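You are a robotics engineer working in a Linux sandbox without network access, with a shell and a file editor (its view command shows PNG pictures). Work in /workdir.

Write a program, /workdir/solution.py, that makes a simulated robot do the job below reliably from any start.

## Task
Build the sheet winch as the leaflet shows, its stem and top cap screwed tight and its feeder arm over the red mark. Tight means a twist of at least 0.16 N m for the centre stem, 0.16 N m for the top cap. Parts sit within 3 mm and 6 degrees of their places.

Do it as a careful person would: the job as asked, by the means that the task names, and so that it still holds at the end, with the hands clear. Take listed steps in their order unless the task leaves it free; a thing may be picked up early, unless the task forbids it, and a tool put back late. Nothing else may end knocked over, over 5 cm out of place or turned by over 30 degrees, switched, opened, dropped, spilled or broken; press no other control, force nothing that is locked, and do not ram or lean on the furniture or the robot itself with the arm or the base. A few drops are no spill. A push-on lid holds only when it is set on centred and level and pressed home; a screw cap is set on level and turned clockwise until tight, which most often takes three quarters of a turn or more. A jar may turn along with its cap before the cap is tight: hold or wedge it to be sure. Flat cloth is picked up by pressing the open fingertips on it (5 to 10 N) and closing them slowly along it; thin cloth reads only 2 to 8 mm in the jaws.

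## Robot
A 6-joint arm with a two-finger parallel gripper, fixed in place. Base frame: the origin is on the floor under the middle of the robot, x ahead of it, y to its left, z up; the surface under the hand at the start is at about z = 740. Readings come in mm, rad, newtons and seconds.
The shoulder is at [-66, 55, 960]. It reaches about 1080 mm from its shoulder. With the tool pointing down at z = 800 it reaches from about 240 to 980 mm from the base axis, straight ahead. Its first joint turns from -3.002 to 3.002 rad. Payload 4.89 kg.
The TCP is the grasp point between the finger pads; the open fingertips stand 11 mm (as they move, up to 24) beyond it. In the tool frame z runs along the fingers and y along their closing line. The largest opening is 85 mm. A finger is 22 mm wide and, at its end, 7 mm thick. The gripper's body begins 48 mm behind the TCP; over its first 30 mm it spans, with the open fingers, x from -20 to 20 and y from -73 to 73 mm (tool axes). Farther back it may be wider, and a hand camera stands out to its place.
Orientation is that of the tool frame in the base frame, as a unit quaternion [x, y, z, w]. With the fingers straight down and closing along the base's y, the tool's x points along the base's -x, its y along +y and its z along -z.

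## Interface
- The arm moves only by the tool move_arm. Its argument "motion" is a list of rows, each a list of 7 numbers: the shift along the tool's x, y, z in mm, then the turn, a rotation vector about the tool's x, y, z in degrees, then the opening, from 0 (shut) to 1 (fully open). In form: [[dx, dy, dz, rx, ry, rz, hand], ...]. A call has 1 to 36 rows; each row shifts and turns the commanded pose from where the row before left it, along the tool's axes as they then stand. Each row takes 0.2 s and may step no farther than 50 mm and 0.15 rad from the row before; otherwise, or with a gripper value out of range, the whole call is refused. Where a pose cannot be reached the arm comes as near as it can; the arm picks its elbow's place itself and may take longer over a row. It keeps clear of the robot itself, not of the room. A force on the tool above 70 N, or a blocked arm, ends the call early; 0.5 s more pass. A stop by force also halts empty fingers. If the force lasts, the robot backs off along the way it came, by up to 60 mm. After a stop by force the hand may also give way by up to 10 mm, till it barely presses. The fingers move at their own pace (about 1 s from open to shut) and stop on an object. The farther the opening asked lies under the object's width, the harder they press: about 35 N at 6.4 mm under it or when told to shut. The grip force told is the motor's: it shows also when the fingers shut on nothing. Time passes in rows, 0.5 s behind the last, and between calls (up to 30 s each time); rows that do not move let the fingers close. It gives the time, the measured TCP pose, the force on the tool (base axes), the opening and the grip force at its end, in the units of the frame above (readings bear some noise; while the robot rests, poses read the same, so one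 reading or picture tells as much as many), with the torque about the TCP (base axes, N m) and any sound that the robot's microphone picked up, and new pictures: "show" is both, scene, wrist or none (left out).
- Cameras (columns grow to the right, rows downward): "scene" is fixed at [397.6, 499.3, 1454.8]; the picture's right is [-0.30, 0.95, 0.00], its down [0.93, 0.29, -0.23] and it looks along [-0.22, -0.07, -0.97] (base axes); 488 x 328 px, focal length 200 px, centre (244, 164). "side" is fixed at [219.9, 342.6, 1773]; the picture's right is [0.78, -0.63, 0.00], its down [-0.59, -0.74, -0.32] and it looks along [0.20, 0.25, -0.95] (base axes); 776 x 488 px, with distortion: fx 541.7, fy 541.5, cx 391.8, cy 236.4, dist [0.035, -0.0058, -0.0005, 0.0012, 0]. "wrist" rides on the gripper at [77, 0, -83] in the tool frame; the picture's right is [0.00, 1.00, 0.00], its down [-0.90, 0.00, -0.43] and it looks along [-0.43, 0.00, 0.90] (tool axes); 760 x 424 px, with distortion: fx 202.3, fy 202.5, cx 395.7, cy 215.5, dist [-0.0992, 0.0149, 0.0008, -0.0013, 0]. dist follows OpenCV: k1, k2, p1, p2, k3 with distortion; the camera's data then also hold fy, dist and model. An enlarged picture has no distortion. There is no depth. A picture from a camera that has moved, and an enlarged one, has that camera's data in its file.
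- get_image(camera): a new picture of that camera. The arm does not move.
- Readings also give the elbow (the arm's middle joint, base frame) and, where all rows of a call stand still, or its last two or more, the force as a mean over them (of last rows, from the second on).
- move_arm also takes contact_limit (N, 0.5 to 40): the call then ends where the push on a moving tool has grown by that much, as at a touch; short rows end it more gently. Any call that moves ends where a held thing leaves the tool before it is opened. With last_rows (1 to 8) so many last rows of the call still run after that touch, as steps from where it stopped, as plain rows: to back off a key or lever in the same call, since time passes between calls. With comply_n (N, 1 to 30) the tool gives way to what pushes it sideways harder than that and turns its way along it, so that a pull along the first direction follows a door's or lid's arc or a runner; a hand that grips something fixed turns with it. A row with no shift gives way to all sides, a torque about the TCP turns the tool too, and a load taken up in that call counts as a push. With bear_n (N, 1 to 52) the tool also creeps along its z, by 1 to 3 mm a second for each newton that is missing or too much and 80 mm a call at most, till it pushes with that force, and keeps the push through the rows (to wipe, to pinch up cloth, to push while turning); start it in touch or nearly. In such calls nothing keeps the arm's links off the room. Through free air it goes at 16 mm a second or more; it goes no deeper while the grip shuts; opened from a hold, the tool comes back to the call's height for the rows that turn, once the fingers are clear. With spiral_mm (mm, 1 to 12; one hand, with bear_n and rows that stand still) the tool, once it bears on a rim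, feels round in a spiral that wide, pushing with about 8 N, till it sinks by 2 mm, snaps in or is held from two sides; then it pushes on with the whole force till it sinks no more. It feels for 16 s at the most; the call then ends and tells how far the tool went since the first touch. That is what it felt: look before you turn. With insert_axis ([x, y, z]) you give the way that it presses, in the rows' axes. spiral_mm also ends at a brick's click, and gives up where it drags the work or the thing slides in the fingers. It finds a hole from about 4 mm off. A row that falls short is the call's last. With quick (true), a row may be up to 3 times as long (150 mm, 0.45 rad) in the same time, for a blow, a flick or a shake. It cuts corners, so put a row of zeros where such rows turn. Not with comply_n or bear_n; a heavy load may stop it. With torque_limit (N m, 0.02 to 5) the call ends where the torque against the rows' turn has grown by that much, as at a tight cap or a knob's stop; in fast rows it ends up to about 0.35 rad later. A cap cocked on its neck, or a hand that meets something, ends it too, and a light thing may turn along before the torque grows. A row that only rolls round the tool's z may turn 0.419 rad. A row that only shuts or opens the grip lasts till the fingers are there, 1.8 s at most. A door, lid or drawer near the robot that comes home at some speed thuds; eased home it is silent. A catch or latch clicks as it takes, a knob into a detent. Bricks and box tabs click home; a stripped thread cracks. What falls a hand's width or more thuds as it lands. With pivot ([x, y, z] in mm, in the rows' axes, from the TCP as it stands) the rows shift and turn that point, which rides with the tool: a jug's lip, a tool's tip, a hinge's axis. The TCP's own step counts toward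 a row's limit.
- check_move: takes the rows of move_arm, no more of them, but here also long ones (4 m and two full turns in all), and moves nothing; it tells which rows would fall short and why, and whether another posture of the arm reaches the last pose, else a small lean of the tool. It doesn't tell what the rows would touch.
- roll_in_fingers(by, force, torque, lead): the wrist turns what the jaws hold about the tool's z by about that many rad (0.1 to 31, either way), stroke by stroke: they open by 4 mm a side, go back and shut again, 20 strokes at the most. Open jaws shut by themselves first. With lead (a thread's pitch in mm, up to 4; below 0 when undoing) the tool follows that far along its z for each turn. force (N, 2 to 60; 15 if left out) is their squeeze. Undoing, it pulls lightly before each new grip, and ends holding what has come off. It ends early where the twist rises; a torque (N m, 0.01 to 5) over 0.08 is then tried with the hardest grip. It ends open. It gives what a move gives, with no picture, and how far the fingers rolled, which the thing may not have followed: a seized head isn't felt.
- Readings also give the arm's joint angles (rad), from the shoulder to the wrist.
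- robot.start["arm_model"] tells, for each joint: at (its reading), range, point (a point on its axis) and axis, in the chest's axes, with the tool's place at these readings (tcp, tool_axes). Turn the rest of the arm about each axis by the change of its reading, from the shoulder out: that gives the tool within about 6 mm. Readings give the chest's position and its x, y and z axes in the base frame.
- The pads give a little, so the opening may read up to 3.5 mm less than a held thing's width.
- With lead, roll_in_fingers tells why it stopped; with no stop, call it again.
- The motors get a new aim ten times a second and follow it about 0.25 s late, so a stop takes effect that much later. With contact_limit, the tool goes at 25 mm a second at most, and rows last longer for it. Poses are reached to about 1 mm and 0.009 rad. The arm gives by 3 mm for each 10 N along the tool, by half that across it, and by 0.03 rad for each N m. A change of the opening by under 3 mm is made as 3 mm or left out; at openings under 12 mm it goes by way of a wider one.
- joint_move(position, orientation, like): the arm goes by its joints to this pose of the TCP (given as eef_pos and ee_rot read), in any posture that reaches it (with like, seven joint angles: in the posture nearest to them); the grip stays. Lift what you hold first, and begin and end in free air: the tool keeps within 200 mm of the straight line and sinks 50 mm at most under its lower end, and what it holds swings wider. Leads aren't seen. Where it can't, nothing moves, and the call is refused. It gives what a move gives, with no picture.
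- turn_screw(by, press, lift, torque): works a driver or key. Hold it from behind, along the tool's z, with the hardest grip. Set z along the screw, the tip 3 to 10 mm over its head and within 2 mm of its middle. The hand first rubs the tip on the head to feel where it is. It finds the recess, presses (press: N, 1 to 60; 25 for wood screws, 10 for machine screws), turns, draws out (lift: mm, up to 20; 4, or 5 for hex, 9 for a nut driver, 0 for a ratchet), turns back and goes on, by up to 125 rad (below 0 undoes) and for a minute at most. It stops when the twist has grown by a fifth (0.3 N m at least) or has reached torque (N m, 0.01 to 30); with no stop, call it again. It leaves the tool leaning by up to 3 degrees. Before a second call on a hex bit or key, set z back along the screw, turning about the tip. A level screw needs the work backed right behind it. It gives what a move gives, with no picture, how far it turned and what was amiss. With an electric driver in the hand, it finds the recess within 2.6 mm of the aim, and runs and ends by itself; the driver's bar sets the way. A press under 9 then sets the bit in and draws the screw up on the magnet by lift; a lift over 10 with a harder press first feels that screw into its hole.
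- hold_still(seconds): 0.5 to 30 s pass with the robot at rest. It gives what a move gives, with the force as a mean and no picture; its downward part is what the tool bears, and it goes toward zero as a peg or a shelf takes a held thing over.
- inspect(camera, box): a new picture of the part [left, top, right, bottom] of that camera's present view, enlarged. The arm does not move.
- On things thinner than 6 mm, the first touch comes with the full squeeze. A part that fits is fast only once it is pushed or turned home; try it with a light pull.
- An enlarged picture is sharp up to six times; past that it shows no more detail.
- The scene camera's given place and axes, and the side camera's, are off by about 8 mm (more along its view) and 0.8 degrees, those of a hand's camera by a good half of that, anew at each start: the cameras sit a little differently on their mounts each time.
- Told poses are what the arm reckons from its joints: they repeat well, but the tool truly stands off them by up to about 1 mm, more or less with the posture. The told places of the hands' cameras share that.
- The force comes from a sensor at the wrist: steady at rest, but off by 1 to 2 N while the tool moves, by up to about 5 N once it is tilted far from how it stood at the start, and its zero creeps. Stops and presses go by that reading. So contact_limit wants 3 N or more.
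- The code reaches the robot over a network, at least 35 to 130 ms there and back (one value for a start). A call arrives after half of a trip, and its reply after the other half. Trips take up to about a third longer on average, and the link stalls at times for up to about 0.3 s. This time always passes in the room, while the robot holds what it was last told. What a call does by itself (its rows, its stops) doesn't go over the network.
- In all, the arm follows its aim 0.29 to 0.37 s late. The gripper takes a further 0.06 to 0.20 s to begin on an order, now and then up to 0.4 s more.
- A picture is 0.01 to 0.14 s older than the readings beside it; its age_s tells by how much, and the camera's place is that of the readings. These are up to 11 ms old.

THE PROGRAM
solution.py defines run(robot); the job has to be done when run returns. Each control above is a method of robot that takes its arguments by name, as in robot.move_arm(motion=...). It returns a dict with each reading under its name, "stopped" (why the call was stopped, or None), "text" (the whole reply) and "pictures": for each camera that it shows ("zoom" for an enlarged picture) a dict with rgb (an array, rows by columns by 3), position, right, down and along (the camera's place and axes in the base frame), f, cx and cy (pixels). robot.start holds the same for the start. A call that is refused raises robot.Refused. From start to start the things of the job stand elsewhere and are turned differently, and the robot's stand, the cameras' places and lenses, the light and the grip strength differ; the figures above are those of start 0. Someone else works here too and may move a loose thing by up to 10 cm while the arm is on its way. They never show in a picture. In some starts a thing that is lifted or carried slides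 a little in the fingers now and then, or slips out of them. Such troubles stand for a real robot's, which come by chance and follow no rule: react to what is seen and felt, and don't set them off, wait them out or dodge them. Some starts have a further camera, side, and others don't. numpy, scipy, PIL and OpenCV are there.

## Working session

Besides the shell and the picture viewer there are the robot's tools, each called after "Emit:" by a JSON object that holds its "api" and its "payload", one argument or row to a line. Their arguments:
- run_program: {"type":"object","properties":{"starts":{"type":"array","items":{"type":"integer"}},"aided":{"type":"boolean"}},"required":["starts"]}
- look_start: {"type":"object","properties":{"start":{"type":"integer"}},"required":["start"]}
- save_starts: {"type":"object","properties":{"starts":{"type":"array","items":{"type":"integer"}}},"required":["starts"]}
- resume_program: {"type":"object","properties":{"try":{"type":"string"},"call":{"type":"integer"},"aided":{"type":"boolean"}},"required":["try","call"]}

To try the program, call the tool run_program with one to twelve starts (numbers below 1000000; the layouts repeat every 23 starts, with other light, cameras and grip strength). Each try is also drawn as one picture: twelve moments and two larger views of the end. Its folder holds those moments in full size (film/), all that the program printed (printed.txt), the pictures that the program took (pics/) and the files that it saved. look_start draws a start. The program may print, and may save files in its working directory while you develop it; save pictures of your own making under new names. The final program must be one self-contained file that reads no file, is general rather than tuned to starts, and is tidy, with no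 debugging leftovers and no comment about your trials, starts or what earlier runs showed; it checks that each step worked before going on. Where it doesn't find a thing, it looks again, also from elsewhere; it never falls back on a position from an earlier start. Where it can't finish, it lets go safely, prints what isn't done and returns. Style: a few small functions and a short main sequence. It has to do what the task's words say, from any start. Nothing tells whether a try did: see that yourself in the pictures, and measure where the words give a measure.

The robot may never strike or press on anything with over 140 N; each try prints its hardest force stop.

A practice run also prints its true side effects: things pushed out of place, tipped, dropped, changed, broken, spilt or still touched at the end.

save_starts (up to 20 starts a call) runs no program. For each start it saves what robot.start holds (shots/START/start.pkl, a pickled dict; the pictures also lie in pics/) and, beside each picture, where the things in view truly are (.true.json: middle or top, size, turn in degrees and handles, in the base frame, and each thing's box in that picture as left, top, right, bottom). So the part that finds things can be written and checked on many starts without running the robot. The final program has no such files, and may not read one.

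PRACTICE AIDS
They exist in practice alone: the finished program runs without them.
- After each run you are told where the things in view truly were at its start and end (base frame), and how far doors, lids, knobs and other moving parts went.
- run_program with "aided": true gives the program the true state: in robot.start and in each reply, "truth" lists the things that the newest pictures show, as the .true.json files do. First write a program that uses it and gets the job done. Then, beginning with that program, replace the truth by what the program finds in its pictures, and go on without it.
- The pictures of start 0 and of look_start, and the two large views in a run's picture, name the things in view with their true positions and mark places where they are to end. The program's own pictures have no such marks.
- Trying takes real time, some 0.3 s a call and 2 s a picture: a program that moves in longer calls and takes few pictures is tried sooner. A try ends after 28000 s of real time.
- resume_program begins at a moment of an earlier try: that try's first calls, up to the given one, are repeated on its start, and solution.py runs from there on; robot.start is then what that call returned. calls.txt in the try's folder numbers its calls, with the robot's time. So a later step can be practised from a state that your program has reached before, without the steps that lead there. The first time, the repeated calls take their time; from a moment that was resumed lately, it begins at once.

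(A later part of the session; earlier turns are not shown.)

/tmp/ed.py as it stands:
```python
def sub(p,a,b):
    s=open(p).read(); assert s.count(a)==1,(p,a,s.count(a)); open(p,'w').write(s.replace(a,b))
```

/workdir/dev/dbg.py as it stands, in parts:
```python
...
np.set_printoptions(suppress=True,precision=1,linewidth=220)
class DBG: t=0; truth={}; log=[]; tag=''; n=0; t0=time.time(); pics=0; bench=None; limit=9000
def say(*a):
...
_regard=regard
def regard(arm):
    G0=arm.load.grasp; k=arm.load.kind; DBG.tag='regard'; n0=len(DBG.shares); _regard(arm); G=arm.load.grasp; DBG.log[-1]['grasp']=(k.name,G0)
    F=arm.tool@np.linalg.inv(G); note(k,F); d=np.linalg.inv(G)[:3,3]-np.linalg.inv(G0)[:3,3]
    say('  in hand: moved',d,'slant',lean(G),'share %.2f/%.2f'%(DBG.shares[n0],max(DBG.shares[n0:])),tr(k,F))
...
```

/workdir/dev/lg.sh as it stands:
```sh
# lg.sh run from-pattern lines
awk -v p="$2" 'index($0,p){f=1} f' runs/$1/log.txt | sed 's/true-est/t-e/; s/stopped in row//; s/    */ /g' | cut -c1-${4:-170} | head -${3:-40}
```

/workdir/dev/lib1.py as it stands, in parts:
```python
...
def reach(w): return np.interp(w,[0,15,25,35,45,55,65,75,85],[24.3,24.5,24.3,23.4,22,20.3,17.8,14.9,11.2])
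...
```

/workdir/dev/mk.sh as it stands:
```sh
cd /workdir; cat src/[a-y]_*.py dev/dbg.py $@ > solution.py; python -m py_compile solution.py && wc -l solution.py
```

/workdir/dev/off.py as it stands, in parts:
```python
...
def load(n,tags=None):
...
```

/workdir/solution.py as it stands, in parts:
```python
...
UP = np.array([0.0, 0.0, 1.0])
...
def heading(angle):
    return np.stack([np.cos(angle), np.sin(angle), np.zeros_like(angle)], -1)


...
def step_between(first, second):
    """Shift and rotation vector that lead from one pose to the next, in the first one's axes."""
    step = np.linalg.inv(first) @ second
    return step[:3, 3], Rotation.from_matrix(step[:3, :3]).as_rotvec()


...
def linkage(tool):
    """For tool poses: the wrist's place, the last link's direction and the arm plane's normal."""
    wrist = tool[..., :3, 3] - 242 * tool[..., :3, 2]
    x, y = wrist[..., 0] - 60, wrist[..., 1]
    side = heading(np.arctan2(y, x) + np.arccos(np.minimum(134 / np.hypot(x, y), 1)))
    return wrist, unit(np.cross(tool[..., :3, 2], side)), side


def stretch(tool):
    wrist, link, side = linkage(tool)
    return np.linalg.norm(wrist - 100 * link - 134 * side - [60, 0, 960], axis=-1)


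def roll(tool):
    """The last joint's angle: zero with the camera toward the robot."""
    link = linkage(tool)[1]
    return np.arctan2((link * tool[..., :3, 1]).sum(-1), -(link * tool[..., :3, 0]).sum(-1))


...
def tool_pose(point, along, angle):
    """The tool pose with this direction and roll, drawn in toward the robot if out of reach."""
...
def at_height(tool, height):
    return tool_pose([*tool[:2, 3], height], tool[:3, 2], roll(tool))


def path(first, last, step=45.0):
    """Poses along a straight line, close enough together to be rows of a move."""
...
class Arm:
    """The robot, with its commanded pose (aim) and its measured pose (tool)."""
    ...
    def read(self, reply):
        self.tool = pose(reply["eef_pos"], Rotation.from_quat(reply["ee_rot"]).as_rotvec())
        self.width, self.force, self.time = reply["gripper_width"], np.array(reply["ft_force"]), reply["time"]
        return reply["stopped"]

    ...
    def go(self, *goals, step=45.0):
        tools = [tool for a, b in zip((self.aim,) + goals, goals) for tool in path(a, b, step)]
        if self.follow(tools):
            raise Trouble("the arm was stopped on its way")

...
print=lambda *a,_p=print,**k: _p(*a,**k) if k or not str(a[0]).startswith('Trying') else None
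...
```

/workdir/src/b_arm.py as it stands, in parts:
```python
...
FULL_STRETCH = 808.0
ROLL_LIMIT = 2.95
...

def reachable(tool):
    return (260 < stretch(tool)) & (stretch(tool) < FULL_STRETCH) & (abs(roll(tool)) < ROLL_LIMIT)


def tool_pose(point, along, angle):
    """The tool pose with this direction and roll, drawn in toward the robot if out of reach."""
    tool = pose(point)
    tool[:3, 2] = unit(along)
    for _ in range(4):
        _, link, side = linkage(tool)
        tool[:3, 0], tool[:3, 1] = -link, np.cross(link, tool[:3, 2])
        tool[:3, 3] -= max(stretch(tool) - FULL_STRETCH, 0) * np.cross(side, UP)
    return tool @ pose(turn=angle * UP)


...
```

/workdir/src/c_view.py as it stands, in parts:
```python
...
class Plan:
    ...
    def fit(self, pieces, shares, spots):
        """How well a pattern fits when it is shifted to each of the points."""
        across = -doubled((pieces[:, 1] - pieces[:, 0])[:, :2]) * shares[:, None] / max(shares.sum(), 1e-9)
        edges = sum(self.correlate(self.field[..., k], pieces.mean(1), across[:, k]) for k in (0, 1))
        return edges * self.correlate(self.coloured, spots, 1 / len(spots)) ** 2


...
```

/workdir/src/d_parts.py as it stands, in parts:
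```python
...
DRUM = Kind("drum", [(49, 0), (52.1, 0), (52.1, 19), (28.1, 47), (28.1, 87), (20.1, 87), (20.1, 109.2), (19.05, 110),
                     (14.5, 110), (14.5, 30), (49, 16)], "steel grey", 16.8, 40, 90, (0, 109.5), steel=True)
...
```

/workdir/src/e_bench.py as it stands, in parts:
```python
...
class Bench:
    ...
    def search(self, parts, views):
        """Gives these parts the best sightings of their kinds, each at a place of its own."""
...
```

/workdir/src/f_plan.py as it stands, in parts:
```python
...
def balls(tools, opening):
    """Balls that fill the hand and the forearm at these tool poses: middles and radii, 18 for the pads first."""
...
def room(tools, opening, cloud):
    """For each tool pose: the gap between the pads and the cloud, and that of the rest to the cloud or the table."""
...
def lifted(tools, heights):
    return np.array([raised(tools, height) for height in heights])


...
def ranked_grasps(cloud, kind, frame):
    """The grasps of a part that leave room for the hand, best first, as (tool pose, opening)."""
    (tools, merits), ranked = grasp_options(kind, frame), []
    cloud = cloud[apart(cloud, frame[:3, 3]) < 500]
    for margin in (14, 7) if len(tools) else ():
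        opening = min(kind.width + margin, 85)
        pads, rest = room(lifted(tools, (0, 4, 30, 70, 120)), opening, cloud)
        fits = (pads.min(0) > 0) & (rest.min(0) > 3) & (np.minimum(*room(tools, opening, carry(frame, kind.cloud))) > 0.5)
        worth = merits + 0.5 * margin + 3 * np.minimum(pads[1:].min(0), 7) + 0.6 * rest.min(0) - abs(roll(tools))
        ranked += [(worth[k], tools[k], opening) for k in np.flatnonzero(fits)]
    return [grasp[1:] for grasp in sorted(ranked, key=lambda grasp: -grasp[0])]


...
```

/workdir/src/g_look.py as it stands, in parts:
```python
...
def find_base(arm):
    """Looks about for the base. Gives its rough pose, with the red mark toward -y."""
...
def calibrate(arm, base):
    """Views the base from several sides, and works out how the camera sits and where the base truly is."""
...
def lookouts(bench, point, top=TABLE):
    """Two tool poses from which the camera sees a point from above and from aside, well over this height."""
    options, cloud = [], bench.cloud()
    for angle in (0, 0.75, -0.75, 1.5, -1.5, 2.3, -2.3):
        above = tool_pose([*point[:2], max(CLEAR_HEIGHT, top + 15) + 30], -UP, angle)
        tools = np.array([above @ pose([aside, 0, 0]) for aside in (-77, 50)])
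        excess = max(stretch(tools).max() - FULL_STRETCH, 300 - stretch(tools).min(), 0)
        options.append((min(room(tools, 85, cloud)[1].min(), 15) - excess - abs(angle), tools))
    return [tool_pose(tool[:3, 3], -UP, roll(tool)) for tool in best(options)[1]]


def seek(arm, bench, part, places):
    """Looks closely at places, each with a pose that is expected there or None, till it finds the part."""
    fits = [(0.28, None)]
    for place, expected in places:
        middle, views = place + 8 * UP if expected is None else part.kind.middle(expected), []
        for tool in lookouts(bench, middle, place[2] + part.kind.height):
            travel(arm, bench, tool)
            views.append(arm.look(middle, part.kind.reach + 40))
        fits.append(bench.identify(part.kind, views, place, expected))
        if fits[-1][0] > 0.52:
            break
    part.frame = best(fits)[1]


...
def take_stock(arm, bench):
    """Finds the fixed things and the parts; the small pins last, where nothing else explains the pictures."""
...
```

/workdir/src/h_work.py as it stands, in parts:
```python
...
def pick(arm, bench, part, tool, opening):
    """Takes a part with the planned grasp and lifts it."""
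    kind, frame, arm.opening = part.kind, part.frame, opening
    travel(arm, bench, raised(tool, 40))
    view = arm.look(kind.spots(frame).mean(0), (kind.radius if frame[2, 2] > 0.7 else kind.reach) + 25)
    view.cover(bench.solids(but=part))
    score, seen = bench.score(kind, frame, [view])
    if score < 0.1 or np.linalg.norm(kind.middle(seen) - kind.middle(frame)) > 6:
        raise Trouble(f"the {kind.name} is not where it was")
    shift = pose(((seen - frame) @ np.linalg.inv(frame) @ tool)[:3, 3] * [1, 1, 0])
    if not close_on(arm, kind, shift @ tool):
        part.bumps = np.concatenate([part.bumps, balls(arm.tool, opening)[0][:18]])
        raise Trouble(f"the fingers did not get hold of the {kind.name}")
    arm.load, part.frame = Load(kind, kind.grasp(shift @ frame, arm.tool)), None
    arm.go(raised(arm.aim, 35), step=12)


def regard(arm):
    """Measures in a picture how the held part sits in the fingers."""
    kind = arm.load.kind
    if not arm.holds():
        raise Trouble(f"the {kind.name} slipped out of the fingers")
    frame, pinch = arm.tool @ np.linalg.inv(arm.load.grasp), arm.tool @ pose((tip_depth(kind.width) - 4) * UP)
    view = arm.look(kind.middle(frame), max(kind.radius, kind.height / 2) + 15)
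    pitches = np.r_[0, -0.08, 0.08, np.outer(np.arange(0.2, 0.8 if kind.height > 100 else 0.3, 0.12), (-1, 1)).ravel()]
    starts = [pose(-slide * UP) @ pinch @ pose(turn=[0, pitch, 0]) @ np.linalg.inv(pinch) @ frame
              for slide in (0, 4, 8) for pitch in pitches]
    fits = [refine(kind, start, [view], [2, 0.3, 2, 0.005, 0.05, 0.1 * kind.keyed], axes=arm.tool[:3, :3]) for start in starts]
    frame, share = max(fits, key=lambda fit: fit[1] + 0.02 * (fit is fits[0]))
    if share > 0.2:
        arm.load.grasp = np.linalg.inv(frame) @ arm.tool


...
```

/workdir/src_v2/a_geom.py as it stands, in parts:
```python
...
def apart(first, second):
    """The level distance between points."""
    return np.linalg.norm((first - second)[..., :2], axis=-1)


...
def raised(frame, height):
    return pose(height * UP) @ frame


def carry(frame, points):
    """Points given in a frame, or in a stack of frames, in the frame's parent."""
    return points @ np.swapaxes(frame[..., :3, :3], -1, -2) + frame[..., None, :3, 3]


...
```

View /workdir/runs/019_start7/film.png

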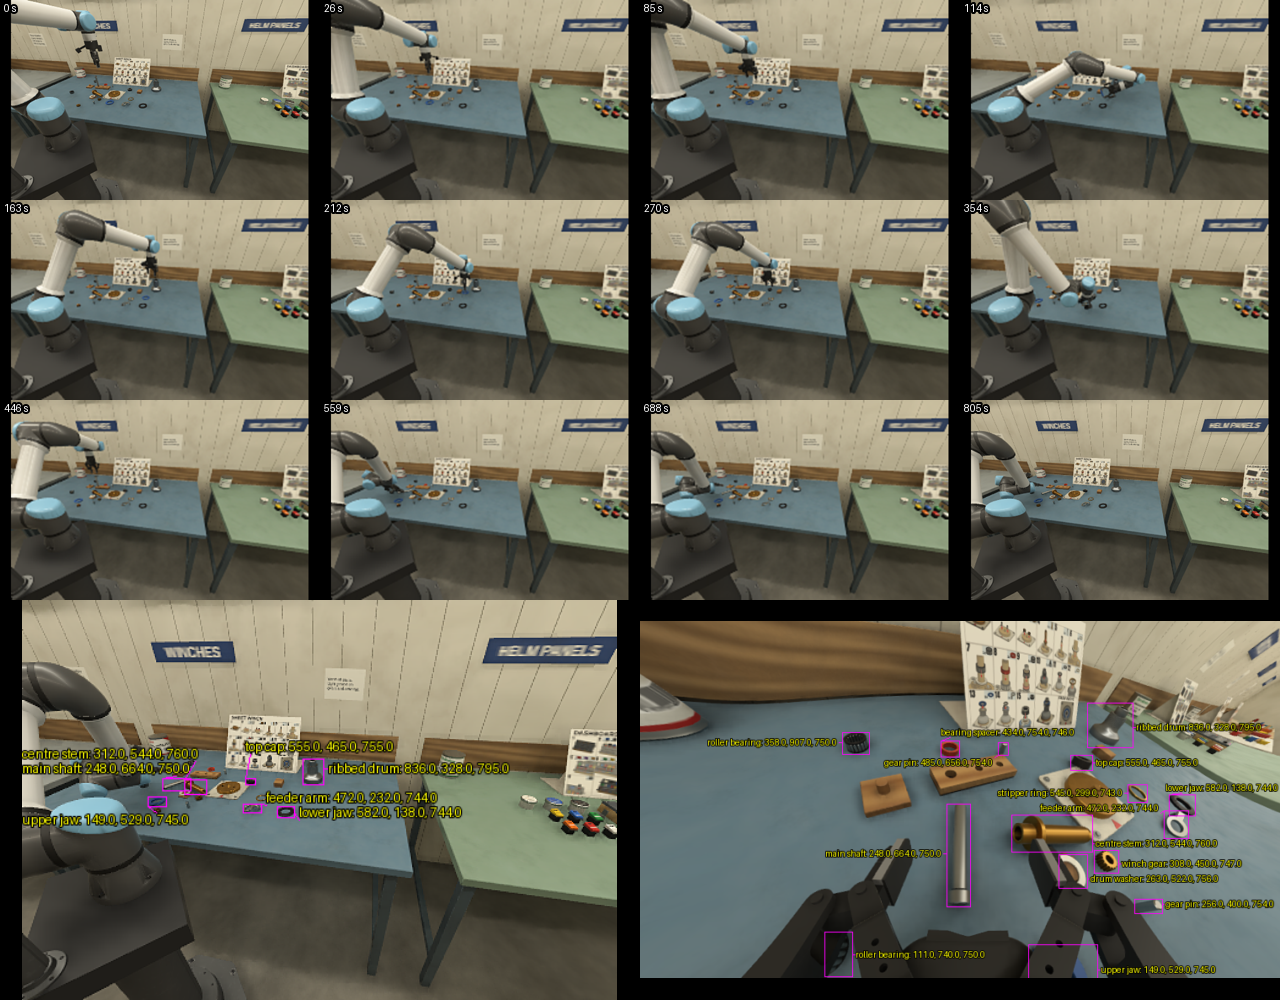

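```bash
cd /workdir && cat > dev/e12.py <<'E'

def run(robot):
    np.set_printoptions(suppress=True,precision=2,linewidth=220)
    out=open('log.txt','w')
    def P(*a): print(*a,file=out); out.flush()
    st=dict(robot.start); P({k:v for k,v in st.items() if k not in ('pictures','truth','arm_model')})
    st['pictures']=robot.get_image(camera='wrist')['pictures']; 
    class R:
        start=st
        def __getattr__(s,k): return getattr(robot,k)
    arm=Arm(R()); P(arm.tool, roll(arm.tool), stretch(arm.tool), linkage(arm.tool))
    def rows(tools,frm):
        steps=[step_between(a,b) for a,b in zip([frm]+tools,tools)]
        return [[*s.tolist(),*np.degrees(t).tolist(),1] for s,t in steps]
    up=path(arm.aim,at_height(arm.aim,1000))
    P(robot.check_move(motion=rows(up,arm.tool))['text'])
    r=robot.move_arm(motion=rows(up,arm.tool)); P(r['text']); arm.read(r); arm.aim=arm.tool
    goal=tool_pose([300,500,1060],-UP,0)
    try:
        r=robot.joint_move(position=goal[:3,3].tolist(),orientation=Rotation.from_matrix(goal[:3,:3]).as_quat().tolist(),like=[1.159,-0.113,0,1.82,1.707,1.571,1.159]); P(r['text']); arm.read(r); arm.aim=arm.tool
    except robot.Refused as e: P('refused',e)
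    for az in (0.1,0.8,1.5):
        for z in (770,850,950,1060):
            for ro in (0,1.5,-1.5,2.9):
                res=''
                for rad in (240,270,300,330,360):
                    T=tool_pose([rad*np.cos(az),rad*np.sin(az),z],-UP,ro)
                    t=robot.check_move(motion=rows([T],arm.tool))['text']
                    if rad==240 and z==770 and ro==0: P(t)
                    res+=f' {rad}({stretch(T):.0f}):'+('no' if 'short' in t else 'ok')
                P(az,z,ro,res)
E
cat src/[a-y]_*.py dev/e12.py > solution.py
```

```text
(no output)
```

Emit:
{"api": "resume_program", "payload": {
  "try": "019_start7",
  "call": 245
}}

```text
start 7: the program ran to its end; ended at 595 s after 244 calls; force stops 0; side effects: none; picture: runs/020_start7/film.png
truly, at the start (base frame, mm): gear pin middle [485.0, 656.0, 754.0], turned -155.0 degrees; winch gear middle [307.0, 443.0, 747.0], turned -44.0 degrees; gear pin middle [256.0, 400.0, 754.0], turned -52.0 degrees; winch gear middle [142.0, 438.0, 747.0], turned 59.0 degrees; main shaft middle [355.0, 720.0, 807.0], turned -44.0 degrees; drum washer middle [263.0, 522.0, 756.0], turned -54.0 degrees; roller bearing middle [111.0, 740.0, 750.0], turned -55.0 degrees; roller bearing middle [358.0, 907.0, 750.0], turned -84.0 degrees; bearing spacer middle [434.0, 754.0, 746.0], turned -151.0 degrees; ribbed drum middle [836.0, 328.0, 795.0], turned -116.0 degrees; lower jaw middle [582.0, 138.0, 744.0], turned 6.0 degrees; stripper ring middle [545.0, 299.0, 743.0], turned -55.0 degrees; upper jaw middle [369.0, 340.0, 745.0], turned 6.0 degrees; feeder arm middle [473.0, 234.0, 744.0], turned 64.0 degrees; centre stem middle [312.0, 544.0, 760.0], turned 25.0 degrees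; top cap middle [608.0, 474.0, 749.0], turned -88.0 degrees
truly, at the end (base frame, mm): gear pin middle [485.0, 656.0, 754.0], turned -155.0 degrees; winch gear middle [308.0, 450.0, 747.0], turned -51.0 degrees; gear pin middle [256.0, 400.0, 754.0], turned -52.0 degrees; winch gear middle [142.0, 438.0, 747.0], turned 59.0 degrees; main shaft middle [248.0, 664.0, 750.0], turned 150.0 degrees; drum washer middle [263.0, 522.0, 756.0], turned -54.0 degrees; roller bearing middle [111.0, 740.0, 750.0], turned -55.0 degrees; roller bearing middle [358.0, 907.0, 750.0], turned -84.0 degrees; bearing spacer middle [434.0, 754.0, 746.0], turned -151.0 degrees; ribbed drum middle [836.0, 328.0, 795.0], turned -116.0 degrees; lower jaw middle [582.0, 138.0, 744.0], turned 6.0 degrees; stripper ring middle [545.0, 299.0, 743.0], turned -55.0 degrees; upper jaw middle [149.0, 529.0, 745.0], turned 51.0 degrees; feeder arm middle [472.0, 232.0, 744.0], turned 63.0 degrees; centre stem middle [312.0, 544.0, 760.0], turned 25.0 degrees; top cap middle [555.0, 465.0, 755.0], turned -36.0 degrees
```

```bash
cd /workdir; cut -c1-700 runs/020_start7/log.txt
```

```text
{'stopped': None, 'text': "time: 576.5\neef_pos: [201.0, 652.2, 798.9]\nee_rot: [0.825, 0.177, 0.537, -0.002]\nft_force: [-0.6, -0.6, -1.0]\nmean force: [-0.41, -0.57, -1.76]\nwrist_torque: [0.1, -0.16, 0.19]\ngripper_width: 85.1\ngrip_force: 0.0\njoint angles: [1.47, 0.963, 0.0, 1.751, 3.299, 2.608, -2.435]\nelbow: [88.0, 348.1, 1203.0]\njoints allow a turn about the tool's z of: [0.0, -0.524]\nchest position: [-0.2, 0.1, 960.0]\nchest axes: [[1.0, 0.0, 0.0], [0.0, 1.0, 0.0], [0.0, 0.0, 1.0]]\nheard: thud", 'time': 576.5, 'eef_pos': [201.0, 652.2, 798.9], 'ee_rot': [0.825, 0.177, 0.537, -0.002], 'ft_force':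 [-0.6, -0.6, -1.0], 'mean force': [-0.41, -0.57, -1.76], 'wrist_torque': [0.1, -0.16
[[  0.36   0.29   0.89 201.  ]
 [  0.29  -0.94   0.19 652.2 ]
 [  0.89   0.19  -0.42 798.9 ]
 [  0.     0.     0.     1.  ]] -2.4364468091254015 524.218158461988 (array([-13.18, 605.41, 901.37]), array([0.08, 0.83, 0.55]), array([-0.99,  0.1 ,  0.  ]))
would fall short: row 2, 3, 4, 5 (row 2: the arm would meet the robot's body; short by 40.0 mm and 0.0 rad; no clear posture reaches the last pose from here; it does with the tool turned by [0.087, 0.07, 0.227] rad about the base axes)
time: 577.8
eef_pos: [200.5, 651.8, 837.4]
ee_rot: [0.825, 0.177, 0.537, -0.001]
ft_force: [-0.2, -0.6, -1.7]
wrist_torque: [0.12, -0.21, 0.21]
gripper_width: 85.1
grip_force: 0.1
joint angles: [1.47, 0.878, 0.0, 1.775, 3.236, 2.608, -2.435]
elbow: [85.9, 326.1, 1231.0]
out of reach, approached as far as the arm can: row 2 (row 2: the arm would meet the robot's body; short by 40.0 mm and 0.0 rad)
joints allow a turn about the tool's z of: [0.0, -0.524]
chest position: [-0.2, 0.1, 960.0]
chest axes: [[1.0, 0.0, 0.0], [0.0, 1.0, 0.0], [0.0, 0.0, 1.0]]
time: 581.4
eef_pos: [300.2, 499.9, 1059.9]
ee_rot: [-0.426, 0.905, 0.0, 0.0]
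ft_force: [0.1, 0.0, -0.5]
wrist_torque: [0.02, 0.03, 0.0]
gripper_width: 85.1
grip_force: 0.1
joint angles: [0.88, 0.129, 0.0, 1.646, 1.775, 1.571, 0.0]
elbow: [89.1, 45.9, 1380.9]
chest position: [-0.2, 0.1, 960.0]
chest axes: [[1.0, 0.0, 0.0], [0.0, 1.0, 0.0], [0.0, 0.0, 1.0]]
would fall short: row 1 (row 1: the arm would meet the robot's body; short by 133.0 mm and 0.367 rad; no clear posture reaches the last pose from here; it does with the tool turned by [-0.401, 0.332, 0.0] rad about the base axes)
0.1 770 0  240(56):no 270(81):no 300(112):no 330(145):no 360(177):ok
0.1 770 1.5  240(56):no 270(81):no 300(112):no 330(145):no 360(177):ok
0.1 770 -1.5  240(56):no 270(81):no 300(112):no 330(145):no 360(177):ok
0.1 770 2.9  240(56):no 270(81):no 300(112):no 330(145):no 360(177):no
0.1 850 0  240(134):no 270(146):no 300(165):ok 330(189):ok 360(214):ok
0.1 850 1.5  240(134):no 270(146):no 300(165):ok 330(189):ok 360(214):ok
0.1 850 -1.5  240(134):no 270(146):no 300(165):ok 330(189):ok 360(214):ok
0.1 850 2.9  240(134):no 270(146):no 300(165):no 330(189):no 360(214):no
0.1 950 0  240(233):no 270(240):ok 300(252):ok 330(268):ok 360(287):ok
0.1 950 1.5  240(233):no 270(240):ok 300(252):ok 330(268):ok 360(287):ok
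0.1 950 -1.5  240(233):no 270(240):ok 300(252):ok 330(268):ok 360(287):ok
0.1 950 2.9  240(233):no 270(240):no 300(252):no 330(268):no 360(287):no
0.1 1060 0  240(343):ok 270(348):ok 300(356):ok 330(368):ok 360(381):ok
0.1 1060 1.5  240(343):ok 270(348):ok 300(356):ok 330(368):ok 360(381):ok
0.1 1060 -1.5  240(343):ok 270(348):ok 300(356):ok 330(368):ok 360(381):ok
0.1 1060 2.9  240(343):no 270(348):no 300(356):no 330(368):no 360(381):no
would fall short: row 1 (row 1: the arm would meet the robot's body; short by 70.0 mm and 0.087 rad; no clear posture reaches the last pose from here; it does with the tool turned by [-0.506, -0.157, 0.0] rad about the base axes)
0.8 770 0  240(74):no 270(104):no 300(135):no 330(167):ok 360(199):ok
0.8 770 1.5  240(74):no 270(104):no 300(135):no 330(167):ok 360(199):ok
0.8 770 -1.5  240(74):no 270(104):no 300(135):no 330(167):ok 360(199):ok
0.8 770 2.9  240(74):no 270(104):no 300(135):no 330(167):no 360(199):no
0.8 850 0  240(142):no 270(160):ok 300(182):ok 330(206):ok 360(233):ok
0.8 850 1.5  240(142):no 270(160):ok 300(182):ok 330(206):ok 360(233):ok
0.8 850 -1.5  240(142):no 270(160):ok 300(182):ok 330(206):ok 360(233):ok
0.8 850 2.9  240(142):no 270(160):no 300(182):no 330(206):no 360(233):no
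0.8 950 0  240(238):no 270(249):no 300(263):no 330(281):ok 360(301):ok
0.8 950 1.5  240(238):no 270(249):no 300(263):no 330(281):ok 360(301):ok
0.8 950 -1.5  240(238):no 270(249):no 300(263):no 330(281):ok 360(301):ok
0.8 950 2.9  240(238):no 270(249):no 300(263):no 330(281):no 360(301):no
0.8 1060 0  240(346):no 270(354):no 300(364):no 330(377):no 360(392):ok
0.8 1060 1.5  240(346):no 270(354):no 300(364):no 330(377):no 360(392):ok
0.8 1060 -1.5  240(346):no 270(354):no 300(364):no 330(377):no 360(392):ok
0.8 1060 2.9  240(346):no 270(354):no 300(364):no 330(377):no 360(392):no
would fall short: row 1 (row 1: the arm would meet the robot's body; short by 47.0 mm and 0.035 rad; no clear posture reaches the last pose from here; it does with the tool turned by [-0.105, -0.244, 0.0] rad about the base axes)
1.5 770 0  240(115):no 270(147):ok 300(178):ok 330(209):ok 360(241):ok
1.5 770 1.5  240(115):no 270(147):ok 300(178):ok 330(209):ok 360(241):ok
1.5 770 -1.5  240(115):no 270(147):ok 300(178):ok 330(209):ok 360(241):ok
1.5 770 2.9  240(115):no 270(147):ok 300(178):ok 330(209):ok 360(241):ok
1.5 850 0  240(167):no 270(190):no 300(216):ok 330(242):ok 360(269):ok
1.5 850 1.5  240(167):no 270(190):no 300(216):ok 330(242):ok 360(269):ok
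1.5 850 -1.5  240(167):no 270(190):no 300(216):ok 330(242):ok 360(269):ok
1.5 850 2.9  240(167):no 270(190):no 300(216):ok 330(242):ok 360(269):ok
1.5 950 0  240(254):no 270(270):no 300(288):no 330(308):no 360(330):ok
1.5 950 1.5  240(254):no 270(270):no 300(288):no 330(308):no 360(330):ok
1.5 950 -1.5  240(254):no 270(270):no 300(288):no 330(308):no 360(330):ok
1.5 950 2.9  240(254):no 270(270):no 300(288):no 330(308):no 360(330):ok
1.5 1060 0  240(357):no 270(368):no 300(382):no 330(398):no 360(415):no
1.5 1060 1.5  240(357):no 270(368):no 300(382):no 330(398):no 360(415):no
1.5 1060 -1.5  240(357):no 270(368):no 300(382):no 330(398):no 360(415):no
1.5 1060 2.9  240(357):no 270(368):no 300(382):no 330(398):no 360(415):no
```

```bash
cd /workdir && cat > dev/e12.py <<'E'

def run(robot):
    import pickle
    arm=Arm(robot); arm.go(tool_pose([400,450,1000],-UP,0)); rng=np.random.default_rng(1); R=[]
    def rows(tools,frm):
        steps=[step_between(a,b) for a,b in zip([frm]+tools,tools)]
        return [[*s.tolist(),*np.degrees(t).tolist(),1] for s,t in steps]
    while len(R)<700:
        az,rad,z=rng.uniform(0,1.7),rng.uniform(330,900),rng.uniform(765,1030)
        lean=np.radians(rng.uniform(30,68) if len(R)%5 else rng.uniform(0,30)); d=rng.uniform(0,6.283)
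        if len(R)%5==0: rad=rng.uniform(280,450)
        T=tool_pose([rad*np.cos(az),rad*np.sin(az),z],np.sin(lean)*heading(np.array(d))-np.cos(lean)*UP,rng.uniform(-2.9,2.9))
        if abs(T[2,1])>0.3 or stretch(T)<200: continue
        ends=[np.r_[t[:3,3],t[:3,2],roll(t)] for t in (arm.tool,T)]
        tools=[tool_pose(v[:3],v[3:6],v[6]) for v in np.linspace(*ends,6)[1:-1]]+[T]
        try: t=robot.check_move(motion=rows(tools,arm.tool))['text']
        except robot.Refused as e: t='refused '+str(e)
        R.append((T,t))
    pickle.dump(R,open('reach.pkl','wb'))
E
cat src/[a-y]_*.py dev/e12.py > solution.py
```

```text
(no output)
```

Emit:
{"api": "run_program", "payload": {
  "starts": [0],
  "aided": true
}}

```text
start 0: the program ran to its end; ended at 52 s after 701 calls; force stops 0; side effects: none; picture: runs/021_start0/film.png
truly, at the start (base frame, mm): gear pin middle [430.0, 892.0, 754.0], turned -103.0 degrees; winch gear middle [230.0, 557.0, 747.0], turned -134.0 degrees; gear pin middle [352.0, 534.0, 754.0], turned 144.0 degrees; winch gear middle [322.0, 776.0, 747.0], turned -45.0 degrees; main shaft middle [266.0, 921.0, 807.0], turned -36.0 degrees; drum washer middle [243.0, 729.0, 756.0], turned -36.0 degrees; roller bearing middle [179.0, 837.0, 750.0], turned -171.0 degrees; roller bearing middle [191.0, 621.0, 750.0], turned 74.0 degrees; bearing spacer middle [96.0, 905.0, 746.0], turned 125.0 degrees; ribbed drum middle [615.0, 323.0, 795.0], turned -33.0 degrees; lower jaw middle [501.0, 470.0, 744.0], turned -175.0 degrees; stripper ring middle [644.0, 524.0, 743.0], turned -140.0 degrees; upper jaw middle [481.0, 818.0, 745.0], turned -38.0 degrees; feeder arm middle [379.0, 400.0, 744.0], turned 132.0 degrees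; centre stem middle [245.0, 812.0, 760.0], turned 145.0 degrees; top cap middle [310.0, 495.0, 749.0], turned -178.0 degrees
truly, at the end (base frame, mm): gear pin middle [430.0, 892.0, 754.0], turned -103.0 degrees; winch gear middle [230.0, 557.0, 747.0], turned -134.0 degrees; gear pin middle [352.0, 534.0, 754.0], turned 144.0 degrees; winch gear middle [322.0, 776.0, 747.0], turned -45.0 degrees; main shaft middle [266.0, 921.0, 807.0], turned -36.0 degrees; drum washer middle [243.0, 729.0, 756.0], turned -36.0 degrees; roller bearing middle [179.0, 837.0, 750.0], turned -171.0 degrees; roller bearing middle [191.0, 621.0, 750.0], turned 74.0 degrees; bearing spacer middle [96.0, 905.0, 746.0], turned 125.0 degrees; ribbed drum middle [615.0, 323.0, 795.0], turned -33.0 degrees; lower jaw middle [501.0, 470.0, 744.0], turned -175.0 degrees; stripper ring middle [644.0, 524.0, 743.0], turned -140.0 degrees; upper jaw middle [481.0, 818.0, 745.0], turned -38.0 degrees; feeder arm middle [379.0, 400.0, 744.0], turned 132.0 degrees; centre stem middle [245.0, 812.0, 760.0], turned 145.0 degrees; top cap middle [310.0, 495.0, 749.0], turned -178.0 degrees
```

```bash
cd /workdir && cat > /tmp/a.py <<'E'
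exec(open('/workdir/dev/off.py').read())
import re
R=pickle.load(open('/workdir/runs/021_start0/reach.pkl','rb'))
from collections import Counter
print(Counter(re.sub(r'[-\d\.]+','',t)[:120] for T,t in R).most_common(12))
rows=[]
for T,t in R:
    w,l,s=linkage(T); m,r=balls(T,60)
    cam=np.min([np.linalg.norm(m[a]-m[b])-r[a]-r[b] for a in (-7,-6) for b in (-3,-2,-1)])
    end=w-100*l-134*s
    lastbad=bool(re.search(r'row [\d, ]*5 \(',t))
    rows.append((lastbad,'short' in t,np.hypot(*T[:2,3]),np.hypot(*w[:2]),np.hypot(*end[:2]),w[2],stretch(T),T[:3,2]@s,roll(T),cam,np.degrees(np.arctan2(T[1,3],T[0,3])),np.degrees(np.arccos(-T[2,2])), 'no clear' in t))
rows=np.array(rows,float); np.set_printoptions(precision=2,threshold=100000)
print(rows[:,0].sum(),rows[:,1].sum())
bad=rows[rows[:,1]>0]; print('lastbad any r rw rend zw stretch z.side roll cam az lean noclear'); b=bad[np.argsort(-bad[:,3])]
for x in b[:70]: print(' '.join(f'{v:7.2f}' if abs(v)<4 else f'{v:7.0f}' for v in x))
pickle.dump(rows,open('/tmp/rows.pkl','wb'))
E
OMP_NUM_THREADS=1 python /tmp/a.py
```

```text
[('every row is in reach', 658), ("would fall short: row  (row : the arm would meet the robot's body; short by  mm and  rad; no clear posture reaches the l", 23), ("would fall short: row ,  (row : the arm would meet the robot's body; short by  mm and  rad; no clear posture reaches the", 17), ("would fall short: row ,  (row : the arm would meet the robot's body; short by  mm and  rad; another posture of the arm r", 2)]
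42.0 42.0
lastbad any r rw rend zw stretch z.side roll cam az lean noclear
   1.00    1.00     851     793     699    1094     665   -0.85    0.97      61      42      61    1.00
   1.00    1.00     692     680     575    1021     529   -0.91   -1.47      18      28      66    1.00
   1.00    1.00     668     597     512     876     521   -0.89   -2.09      54      72      67    1.00
   1.00    1.00     605     582     472    1104     429   -0.89   -1.70      33    0.02      64    1.00
   1.00    1.00     578     519     422    1083     376   -0.85   -1.93      47      20      62    1.00
   1.00    1.00     521     508     394    1036     340   -0.85    1.21      72    0.72      59    1.00
   1.00    1.00     417     412     312    1122     355   -0.92    1.63      74      69      67    1.00
   1.00    1.00     375     370     269    1218     378   -0.59   -1.62      50      96      36    1.00
   1.00    1.00     398     362     257    1213     319   -0.10   -0.07     109      60      11    1.00
   1.00    1.00     363     355     260    1140     313    0.68    1.19     208      92      50    1.00
   1.00    1.00     325     355     255    1193     342    0.01    1.98     185      94       8    1.00
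   1.00    1.00     351     354     253    1248     375    0.05    1.88     186      96    2.92    1.00
   1.00    1.00     343     353     243    1227     343    0.29   -1.74     144      64      20    1.00
   1.00    1.00     389     353     250    1224     330    0.06    0.16     133      75       9    1.00
   1.00    1.00     349     351     247    1236     349    0.03    1.28     173      75    2.12    1.00
   1.00    1.00     334     350     243    1189     315    0.24    0.25     151      70      17    1.00
   1.00    1.00     340     348     245    1220     342    0.03    0.20     132      83    2.88    1.00
   1.00    1.00     385     345     236    1189     282    0.01   -0.17     116      53      10    1.00
   1.00    1.00     447     340     242    1210     288    0.15    0.30     145      67      26    1.00
   1.00    1.00     388     337     228    1178     299    0.69    1.13     207      82      45    1.00
   1.00    1.00     328     328     225    1264     362    0.00   -2.28     138      82    0.22    1.00
   1.00    1.00     316     316     214    1139     261    0.04   -2.13     135      89    2.31    1.00
   1.00    1.00     334     313     213    1229     324   -0.01    1.42     174      92       5    1.00
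   1.00    1.00     287     312     210    1200     309    0.03    0.28     135      84       7    1.00
   1.00    1.00     343     311     204    1134     219   -0.51   -2.27      93      39      33    1.00
   1.00    1.00     315     309     207    1233     326    0.10   -0.79     109      89       6    1.00
   1.00    1.00     284     307     206    1188     297   -0.44    1.87     146      69      26    1.00
   1.00    1.00     358     302     203    1164     240   -0.54   -2.58     105      53      37    1.00
   1.00    1.00     307     299     194    1266     339   -0.05   -1.65     109      71    3.75    1.00
   1.00    1.00     309     298     195    1254     329   -0.12    0.40     126      74       8    1.00
   1.00    1.00     353     295     193    1176     245    0.02    2.88     179      71      14    1.00
   1.00    1.00     286     295     181    1102     202    0.21   -1.83     139      65      15    1.00
   1.00    1.00     317     293     192    1113     221    0.09    0.81     161      93       7    1.00
   1.00    1.00     414     287     193    1124     202    0.49   -1.17     152      95      38    0.00
   1.00    1.00     411     286     220     867     257   -0.77   -2.60      40      53      67    1.00
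   1.00    1.00     398     282     202     917     201   -0.62   -2.60      92      56      53    1.00
   1.00    1.00     310     280     165    1252     300   -0.01   -2.57     149      51       8    1.00
   1.00    1.00     363     273     178    1140     208    0.12    2.29     193      89      22    1.00
   1.00    1.00     295     268     157    1188     258    0.34   -1.55     143      80      20    1.00
   1.00    1.00     334     249     163     878     229   -0.85    0.68      46      95      65    1.00
   1.00    1.00     301     244     125    1223     235   -0.35   -2.83     132      26      29    0.00
   1.00    1.00     337     155      43    1094     224    0.68   -2.41     197      44      63    1.00
```

```bash
cd /workdir && cp -r src src_v3 && cat /tmp/ed.py; cat > /tmp/e1.py <<'E'
exec(open('/tmp/ed.py').read())
sub('src/b_arm.py','''def reachable(tool):
    return (260 < stretch(tool)) & (stretch(tool) < FULL_STRETCH) & (abs(roll(tool)) < ROLL_LIMIT)
''','''def crowding(tool):
    """By how much the wrist is too near to the robot's body."""
    wrist = linkage(tool)[0]
    return np.maximum(np.interp(wrist[..., 2], [1050, 1130], [310, 385]) - apart(wrist, 0), 0)


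def reachable(tool):
    folded = (linkage(tool)[2] * tool[..., :3, 2]).sum(-1) < -0.83
    within = (180 < stretch(tool)) & (stretch(tool) < FULL_STRETCH) & (crowding(tool) == 0)
    return within & ~folded & (abs(roll(tool)) < ROLL_LIMIT)
''')
sub('src/b_arm.py','''drawn in toward the robot if out of reach."""''','''moved in or out if it is beyond the arm's reach."""''')
sub('src/b_arm.py','''        tool[:3, 3] -= max(stretch(tool) - FULL_STRETCH, 0) * np.cross(side, UP)
''','''        tool[:3, 3] += (crowding(tool) - max(stretch(tool) - FULL_STRETCH, 0)) * np.cross(side, UP)
''')
sub('src/g_look.py','300 - stretch(tools).min(), 0)','crowding(tools).max())')
sub('src/g_look.py','fits[-1][0] > 0.52','fits[-1][0] > 0.45')
sub('src/f_plan.py','''    for margin in (14, 7) if len(tools) else ():
        opening = min(kind.width + margin, 85)
        pads, rest = room(lifted(tools, (0, 4, 30, 70, 120)), opening, cloud)
        fits = (pads.min(0) > 0) & (rest.min(0) > 3) & (np.minimum(*room(tools, opening, carry(frame, kind.cloud))) > 0.5)
''','''    for margin in (24, 14, 7)[frame[2, 2] > 0.7 or kind is not DRUM:] if len(tools) else ():
        opening = min(kind.width + margin, 85)
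        pads, rest = room(lifted(tools, (0, 4, 30, 70, 120)), opening, cloud)
        own = np.minimum(*room(lifted(tools, (0, 8, 16, 28)), opening, carry(frame, kind.cloud)))
        fits = (pads.min(0) > 0) & (rest.min(0) > 3) & (own.min(0) > 0.5)
''')
sub('src/h_work.py','''    arm.go(raised(arm.aim, 35), step=12)
''','''    swings = kind is DRUM and frame[2, 2] < 0.7
    arm.go(raised(arm.aim, 110 if swings else 35), step=12)
    if swings:
        regard(arm, 1.8)
''')
sub('src/h_work.py','''def regard(arm):
    """Measures in a picture how the held part sits in the fingers."""''','''def regard(arm, swing=0.8):
    """Measures in a picture how the held part sits in the fingers; a tall one may have swung by so much."""''')
sub('src/h_work.py','np.arange(0.2, 0.8 if kind.height','np.arange(0.2, swing if kind.height')
sub('dev/dbg.py','def regard(arm):','def regard(arm,*a):')
sub('dev/dbg.py','_regard(arm);','_regard(arm,*a);')
sub('dev/dbg.py','limit=9000','limit=3600')
E
python /tmp/e1.py; cat > /tmp/a.py <<'E'
exec(open('/workdir/dev/off.py').read())
import re
R=pickle.load(open('/workdir/runs/021_start0/reach.pkl','rb'))
T=np.array([r[0] for r in R]); bad=np.array(['short' in r[1] for r in R]); ok=reachable(T)
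print('bad&ok',(bad&ok).sum(),'good&!ok',(~bad&~ok).sum(),'good&ok',(~bad&ok).sum())
for p in ([236,269,950],[150,300,1060],[300,50,770],[900,500,950]):
    t=tool_pose(p,-UP,0); print(t[:3,3],crowding(t),stretch(t))
E
OMP_NUM_THREADS=1 python /tmp/a.py; ls dev; cat dev/p11.sh; cat dev/t31.py | head -30
```

```text
def sub(p,a,b):
    s=open(p).read(); assert s.count(a)==1,(p,a,s.count(a)); open(p,'w').write(s.replace(a,b))
bad&ok 0 good&!ok 118 good&ok 540
[259.9  284.03 950.  ] 4.818540691076123e-05 320.0265282621984
[ 184.28  338.03 1060.  ] 3.221524690388833e-05 414.55969239733815
[306.33  47.52 770.  ] 0.0020353172283194 123.56553623248627
[813.08 463.31 950.  ] 0.0 808.000253764537
cal0.npy
dbg.py
e1.py
e10.py
e11.py
e12.py
e2.py
e3.py
e4.py
e5.py
e6.py
e7.py
e8.py
e9.py
last.sh
lg.sh
lib0.py
lib1.py
mk.sh
mkset.py
mont.py
off.py
p11.sh
p21.sh
pick.py
show.py
t1.py
t10.py
t11.py
t12.py
t13.py
t14.py
t15.py
t16.py
t17.py
t18.py
t19.py
t2.py
t20.py
t21.py
t22.py
t23.py
t24.py
t25.py
t26.py
t27.py
t28.py
t3.py
t30.py
t31.py
t32.py
t33.py
t34.py
t4.py
t5.py
t6.py
t7.py
t8.py
t9.py
tune.py
tune2.py
vis0.py
export OMP_NUM_THREADS=1; (python dev/t11.py 013_start0 014_start1 014_start2 014_start3 014_start4 014_start5 > /tmp/a.txt 2>&1 &  python dev/t11.py 014_start6 014_start7 014_start8 014_start9 014_start10 014_start11 > /tmp/b.txt 2>&1; wait); cat /tmp/a.txt /tmp/b.txt | cut -c1-${1:-260}
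exec(open('dev/off.py').read())
L=runlog('017_start9'); b=bench_at(L,28); p=b.parts[0]
for name,F in (('rim',b.base@pose([0,-86.2,-22],[0,0,0])@PIN.tilted(90)),('rim2',b.base@pose([0,-86.2,-22],[0,0,np.pi/2])@pose([-9,0,0])@PIN.tilted(90)),('disc',b.base@pose([0,-61.2,-15])@PIN.tilted(90)),('boss',b.base@pose([0,-14,0])@PIN.tilted(90))):
    p.frame=F; t=time.time(); g=plan_grasp(b,p); print(name,'grasp',None if g is None else (slant(g[0]),g[1]),time.time()-t)
    t=time.time(); s,T=plan_drag(b,p); print('  drag',b.base[:3,:3].T@s,T[:3,2],T[:3,3]-PIN.middle(F),time.time()-t)
```

```bash
cd /workdir && cat > /tmp/e1.py <<'E'
exec(open('/tmp/ed.py').read())
sub('src/f_plan.py','(24, 14, 7)[frame[2, 2] > 0.7 or kind is not DRUM:] if','(14, 7, 24) if')
sub('src/f_plan.py','merits + 0.5 * margin + 3','merits - abs(margin - 14) / 2 + 3')
sub('src/b_arm.py','(crowding(tool) == 0)','(crowding(tool) < 1)')
E
python /tmp/e1.py; cat > dev/e13.py <<'E'

# ---- resumed: only some parts are fitted
DBG.limit=1500
def _run2(robot):
    st=dict(robot.start); st['pictures']=robot.get_image(camera='wrist')['pictures']; robot.start=st
    arm=Arm(robot); arm.opening=85; arm.go(at_height(arm.aim,1000)); bench=calibrate(arm,find_base(arm)); take_stock(arm,bench)
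    for k in PARTS:
        try: fit(arm,bench,bench.parts[k])
        except Trouble: pass
_run=_run2
E
echo "PARTS=[10]" > /tmp/parts.py; sh dev/mk.sh dev/e13.py /tmp/parts.py; grep -E " 11[5-9]\.| 12[0-3]\." runs/019_start0/calls.txt; grep -E " 45[4-9]\.| 46[0-2]\." runs/019_start3/calls.txt
```

```text
1515 solution.py
54 115.6 s move_arm
55 117.1 s move_arm
173 455.5 s move_arm
```

Emit:
{"api": "resume_program", "payload": {
  "try": "019_start0",
  "call": 55,
  "aided": true
}}

```text
start 0: the program ran to its end; ended at 322 s after 71 calls; force stops 0; side effects: none; picture: runs/022_start0/film.png
truly, at the start (base frame, mm): gear pin middle [430.0, 892.0, 754.0], turned -103.0 degrees; winch gear middle [230.0, 557.0, 747.0], turned -134.0 degrees; gear pin middle [352.0, 534.0, 754.0], turned 144.0 degrees; winch gear middle [322.0, 776.0, 747.0], turned -45.0 degrees; main shaft middle [266.0, 921.0, 807.0], turned -36.0 degrees; drum washer middle [243.0, 729.0, 756.0], turned -36.0 degrees; roller bearing middle [179.0, 837.0, 750.0], turned -171.0 degrees; roller bearing middle [191.0, 621.0, 750.0], turned 74.0 degrees; bearing spacer middle [96.0, 905.0, 746.0], turned 125.0 degrees; ribbed drum middle [615.0, 323.0, 795.0], turned -33.0 degrees; lower jaw middle [501.0, 470.0, 744.0], turned -175.0 degrees; stripper ring middle [644.0, 524.0, 743.0], turned -140.0 degrees; upper jaw middle [481.0, 818.0, 745.0], turned -38.0 degrees; feeder arm middle [379.0, 400.0, 744.0], turned 132.0 degrees; centre stem middle [245.0, 812.0, 760.0], turned 145.0 degrees; top cap middle [310.0, 495.0, 749.0], turned -178.0 degrees
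truly, at the end (base frame, mm): gear pin middle [430.0, 892.0, 754.0], turned -103.0 degrees; winch gear middle [230.0, 557.0, 747.0], turned -134.0 degrees; gear pin middle [352.0, 534.0, 754.0], turned 144.0 degrees; winch gear middle [322.0, 776.0, 747.0], turned -45.0 degrees; main shaft middle [266.0, 921.0, 807.0], turned -36.0 degrees; drum washer middle [243.0, 729.0, 756.0], turned -36.0 degrees; roller bearing middle [179.0, 837.0, 750.0], turned -171.0 degrees; roller bearing middle [191.0, 621.0, 750.0], turned 74.0 degrees; bearing spacer middle [96.0, 905.0, 746.0], turned 125.0 degrees; ribbed drum middle [376.0, 673.0, 817.0], turned -93.0 degrees; lower jaw middle [501.0, 470.0, 744.0], turned -175.0 degrees; stripper ring middle [644.0, 524.0, 743.0], turned -140.0 degrees; upper jaw middle [481.0, 818.0, 745.0], turned -38.0 degrees; feeder arm middle [379.0, 400.0, 744.0], turned 132.0 degrees; centre stem middle [245.0, 812.0, 760.0], turned 145.0 degrees; top cap middle [310.0, 495.0, 749.0], turned -178.0 degrees
end 1
```

```bash
cd /workdir; ls runs | tail -1; sh dev/lg.sh 022_start0 "base" 60 200
```

```text
022_start0
[  130 16] base [372.3 669.6 762. ]
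[  155 45] calibrated [375.  672.7 762. ] -45.06 [-3.9 -0.5  5.1] [-0.64, 0.49, -0.07]
[  173 68] survey
[  209 167] ident drum any [ 56. 781. 740.] 0.50 tilt 110 t-e [-0.1 -1.  -0.3] tilt 110 yaw -110.0 z [695.0, 860.0] (34s)
[  209 167] stock missing [] leaflet True
[  209 167] == 10 drum
[  246 228] ident drum exp [ 77. 777. 740.] 0.63 tilt 110 t-e [ 0.1 -1.2 -0.2] tilt 110 yaw -110.0 z [695.0, 860.0] (30s)
[  289 265] in hand: moved [-155.8 0.3 6.1] slant 48.1 share 0.07/0.37 t-e [-1.5 -0.4 -2. ] tilt 10 yaw -82.0 z [757.0, 892.0]
[  289 265] picked slant 48.1 tool 56.6 open 54 w 39.6 roll 1.05 grasp [ 13.4 4.9 113.2] score 0.49 t-e [35.7 -3.4 46.8] tilt 10 yaw -82.0 z [757.0, 892.0]
[  296 276] in hand: moved [0.4 0.2 1.6] slant 47.7 share 0.72/0.72 t-e [ 0.2 -1.1 -1. ] tilt 1 yaw -93.0 z [919.0, 1031.0]
[  310 301] stop:  13: touch F [-0.3 -0.4 -3.6] z 877.0 w 39.6 
[  312 302] released z 876.9 tilt 0 F [-1.1  0.  -0.8]
[  322 315] ident drum exp [375. 673. 763.] 1.33 tilt 0 t-e [ 0.1 -0.9 -1.2] tilt 0 yaw -93.0 z [762.0, 872.0] (0s)
[  322 315] end 1
```

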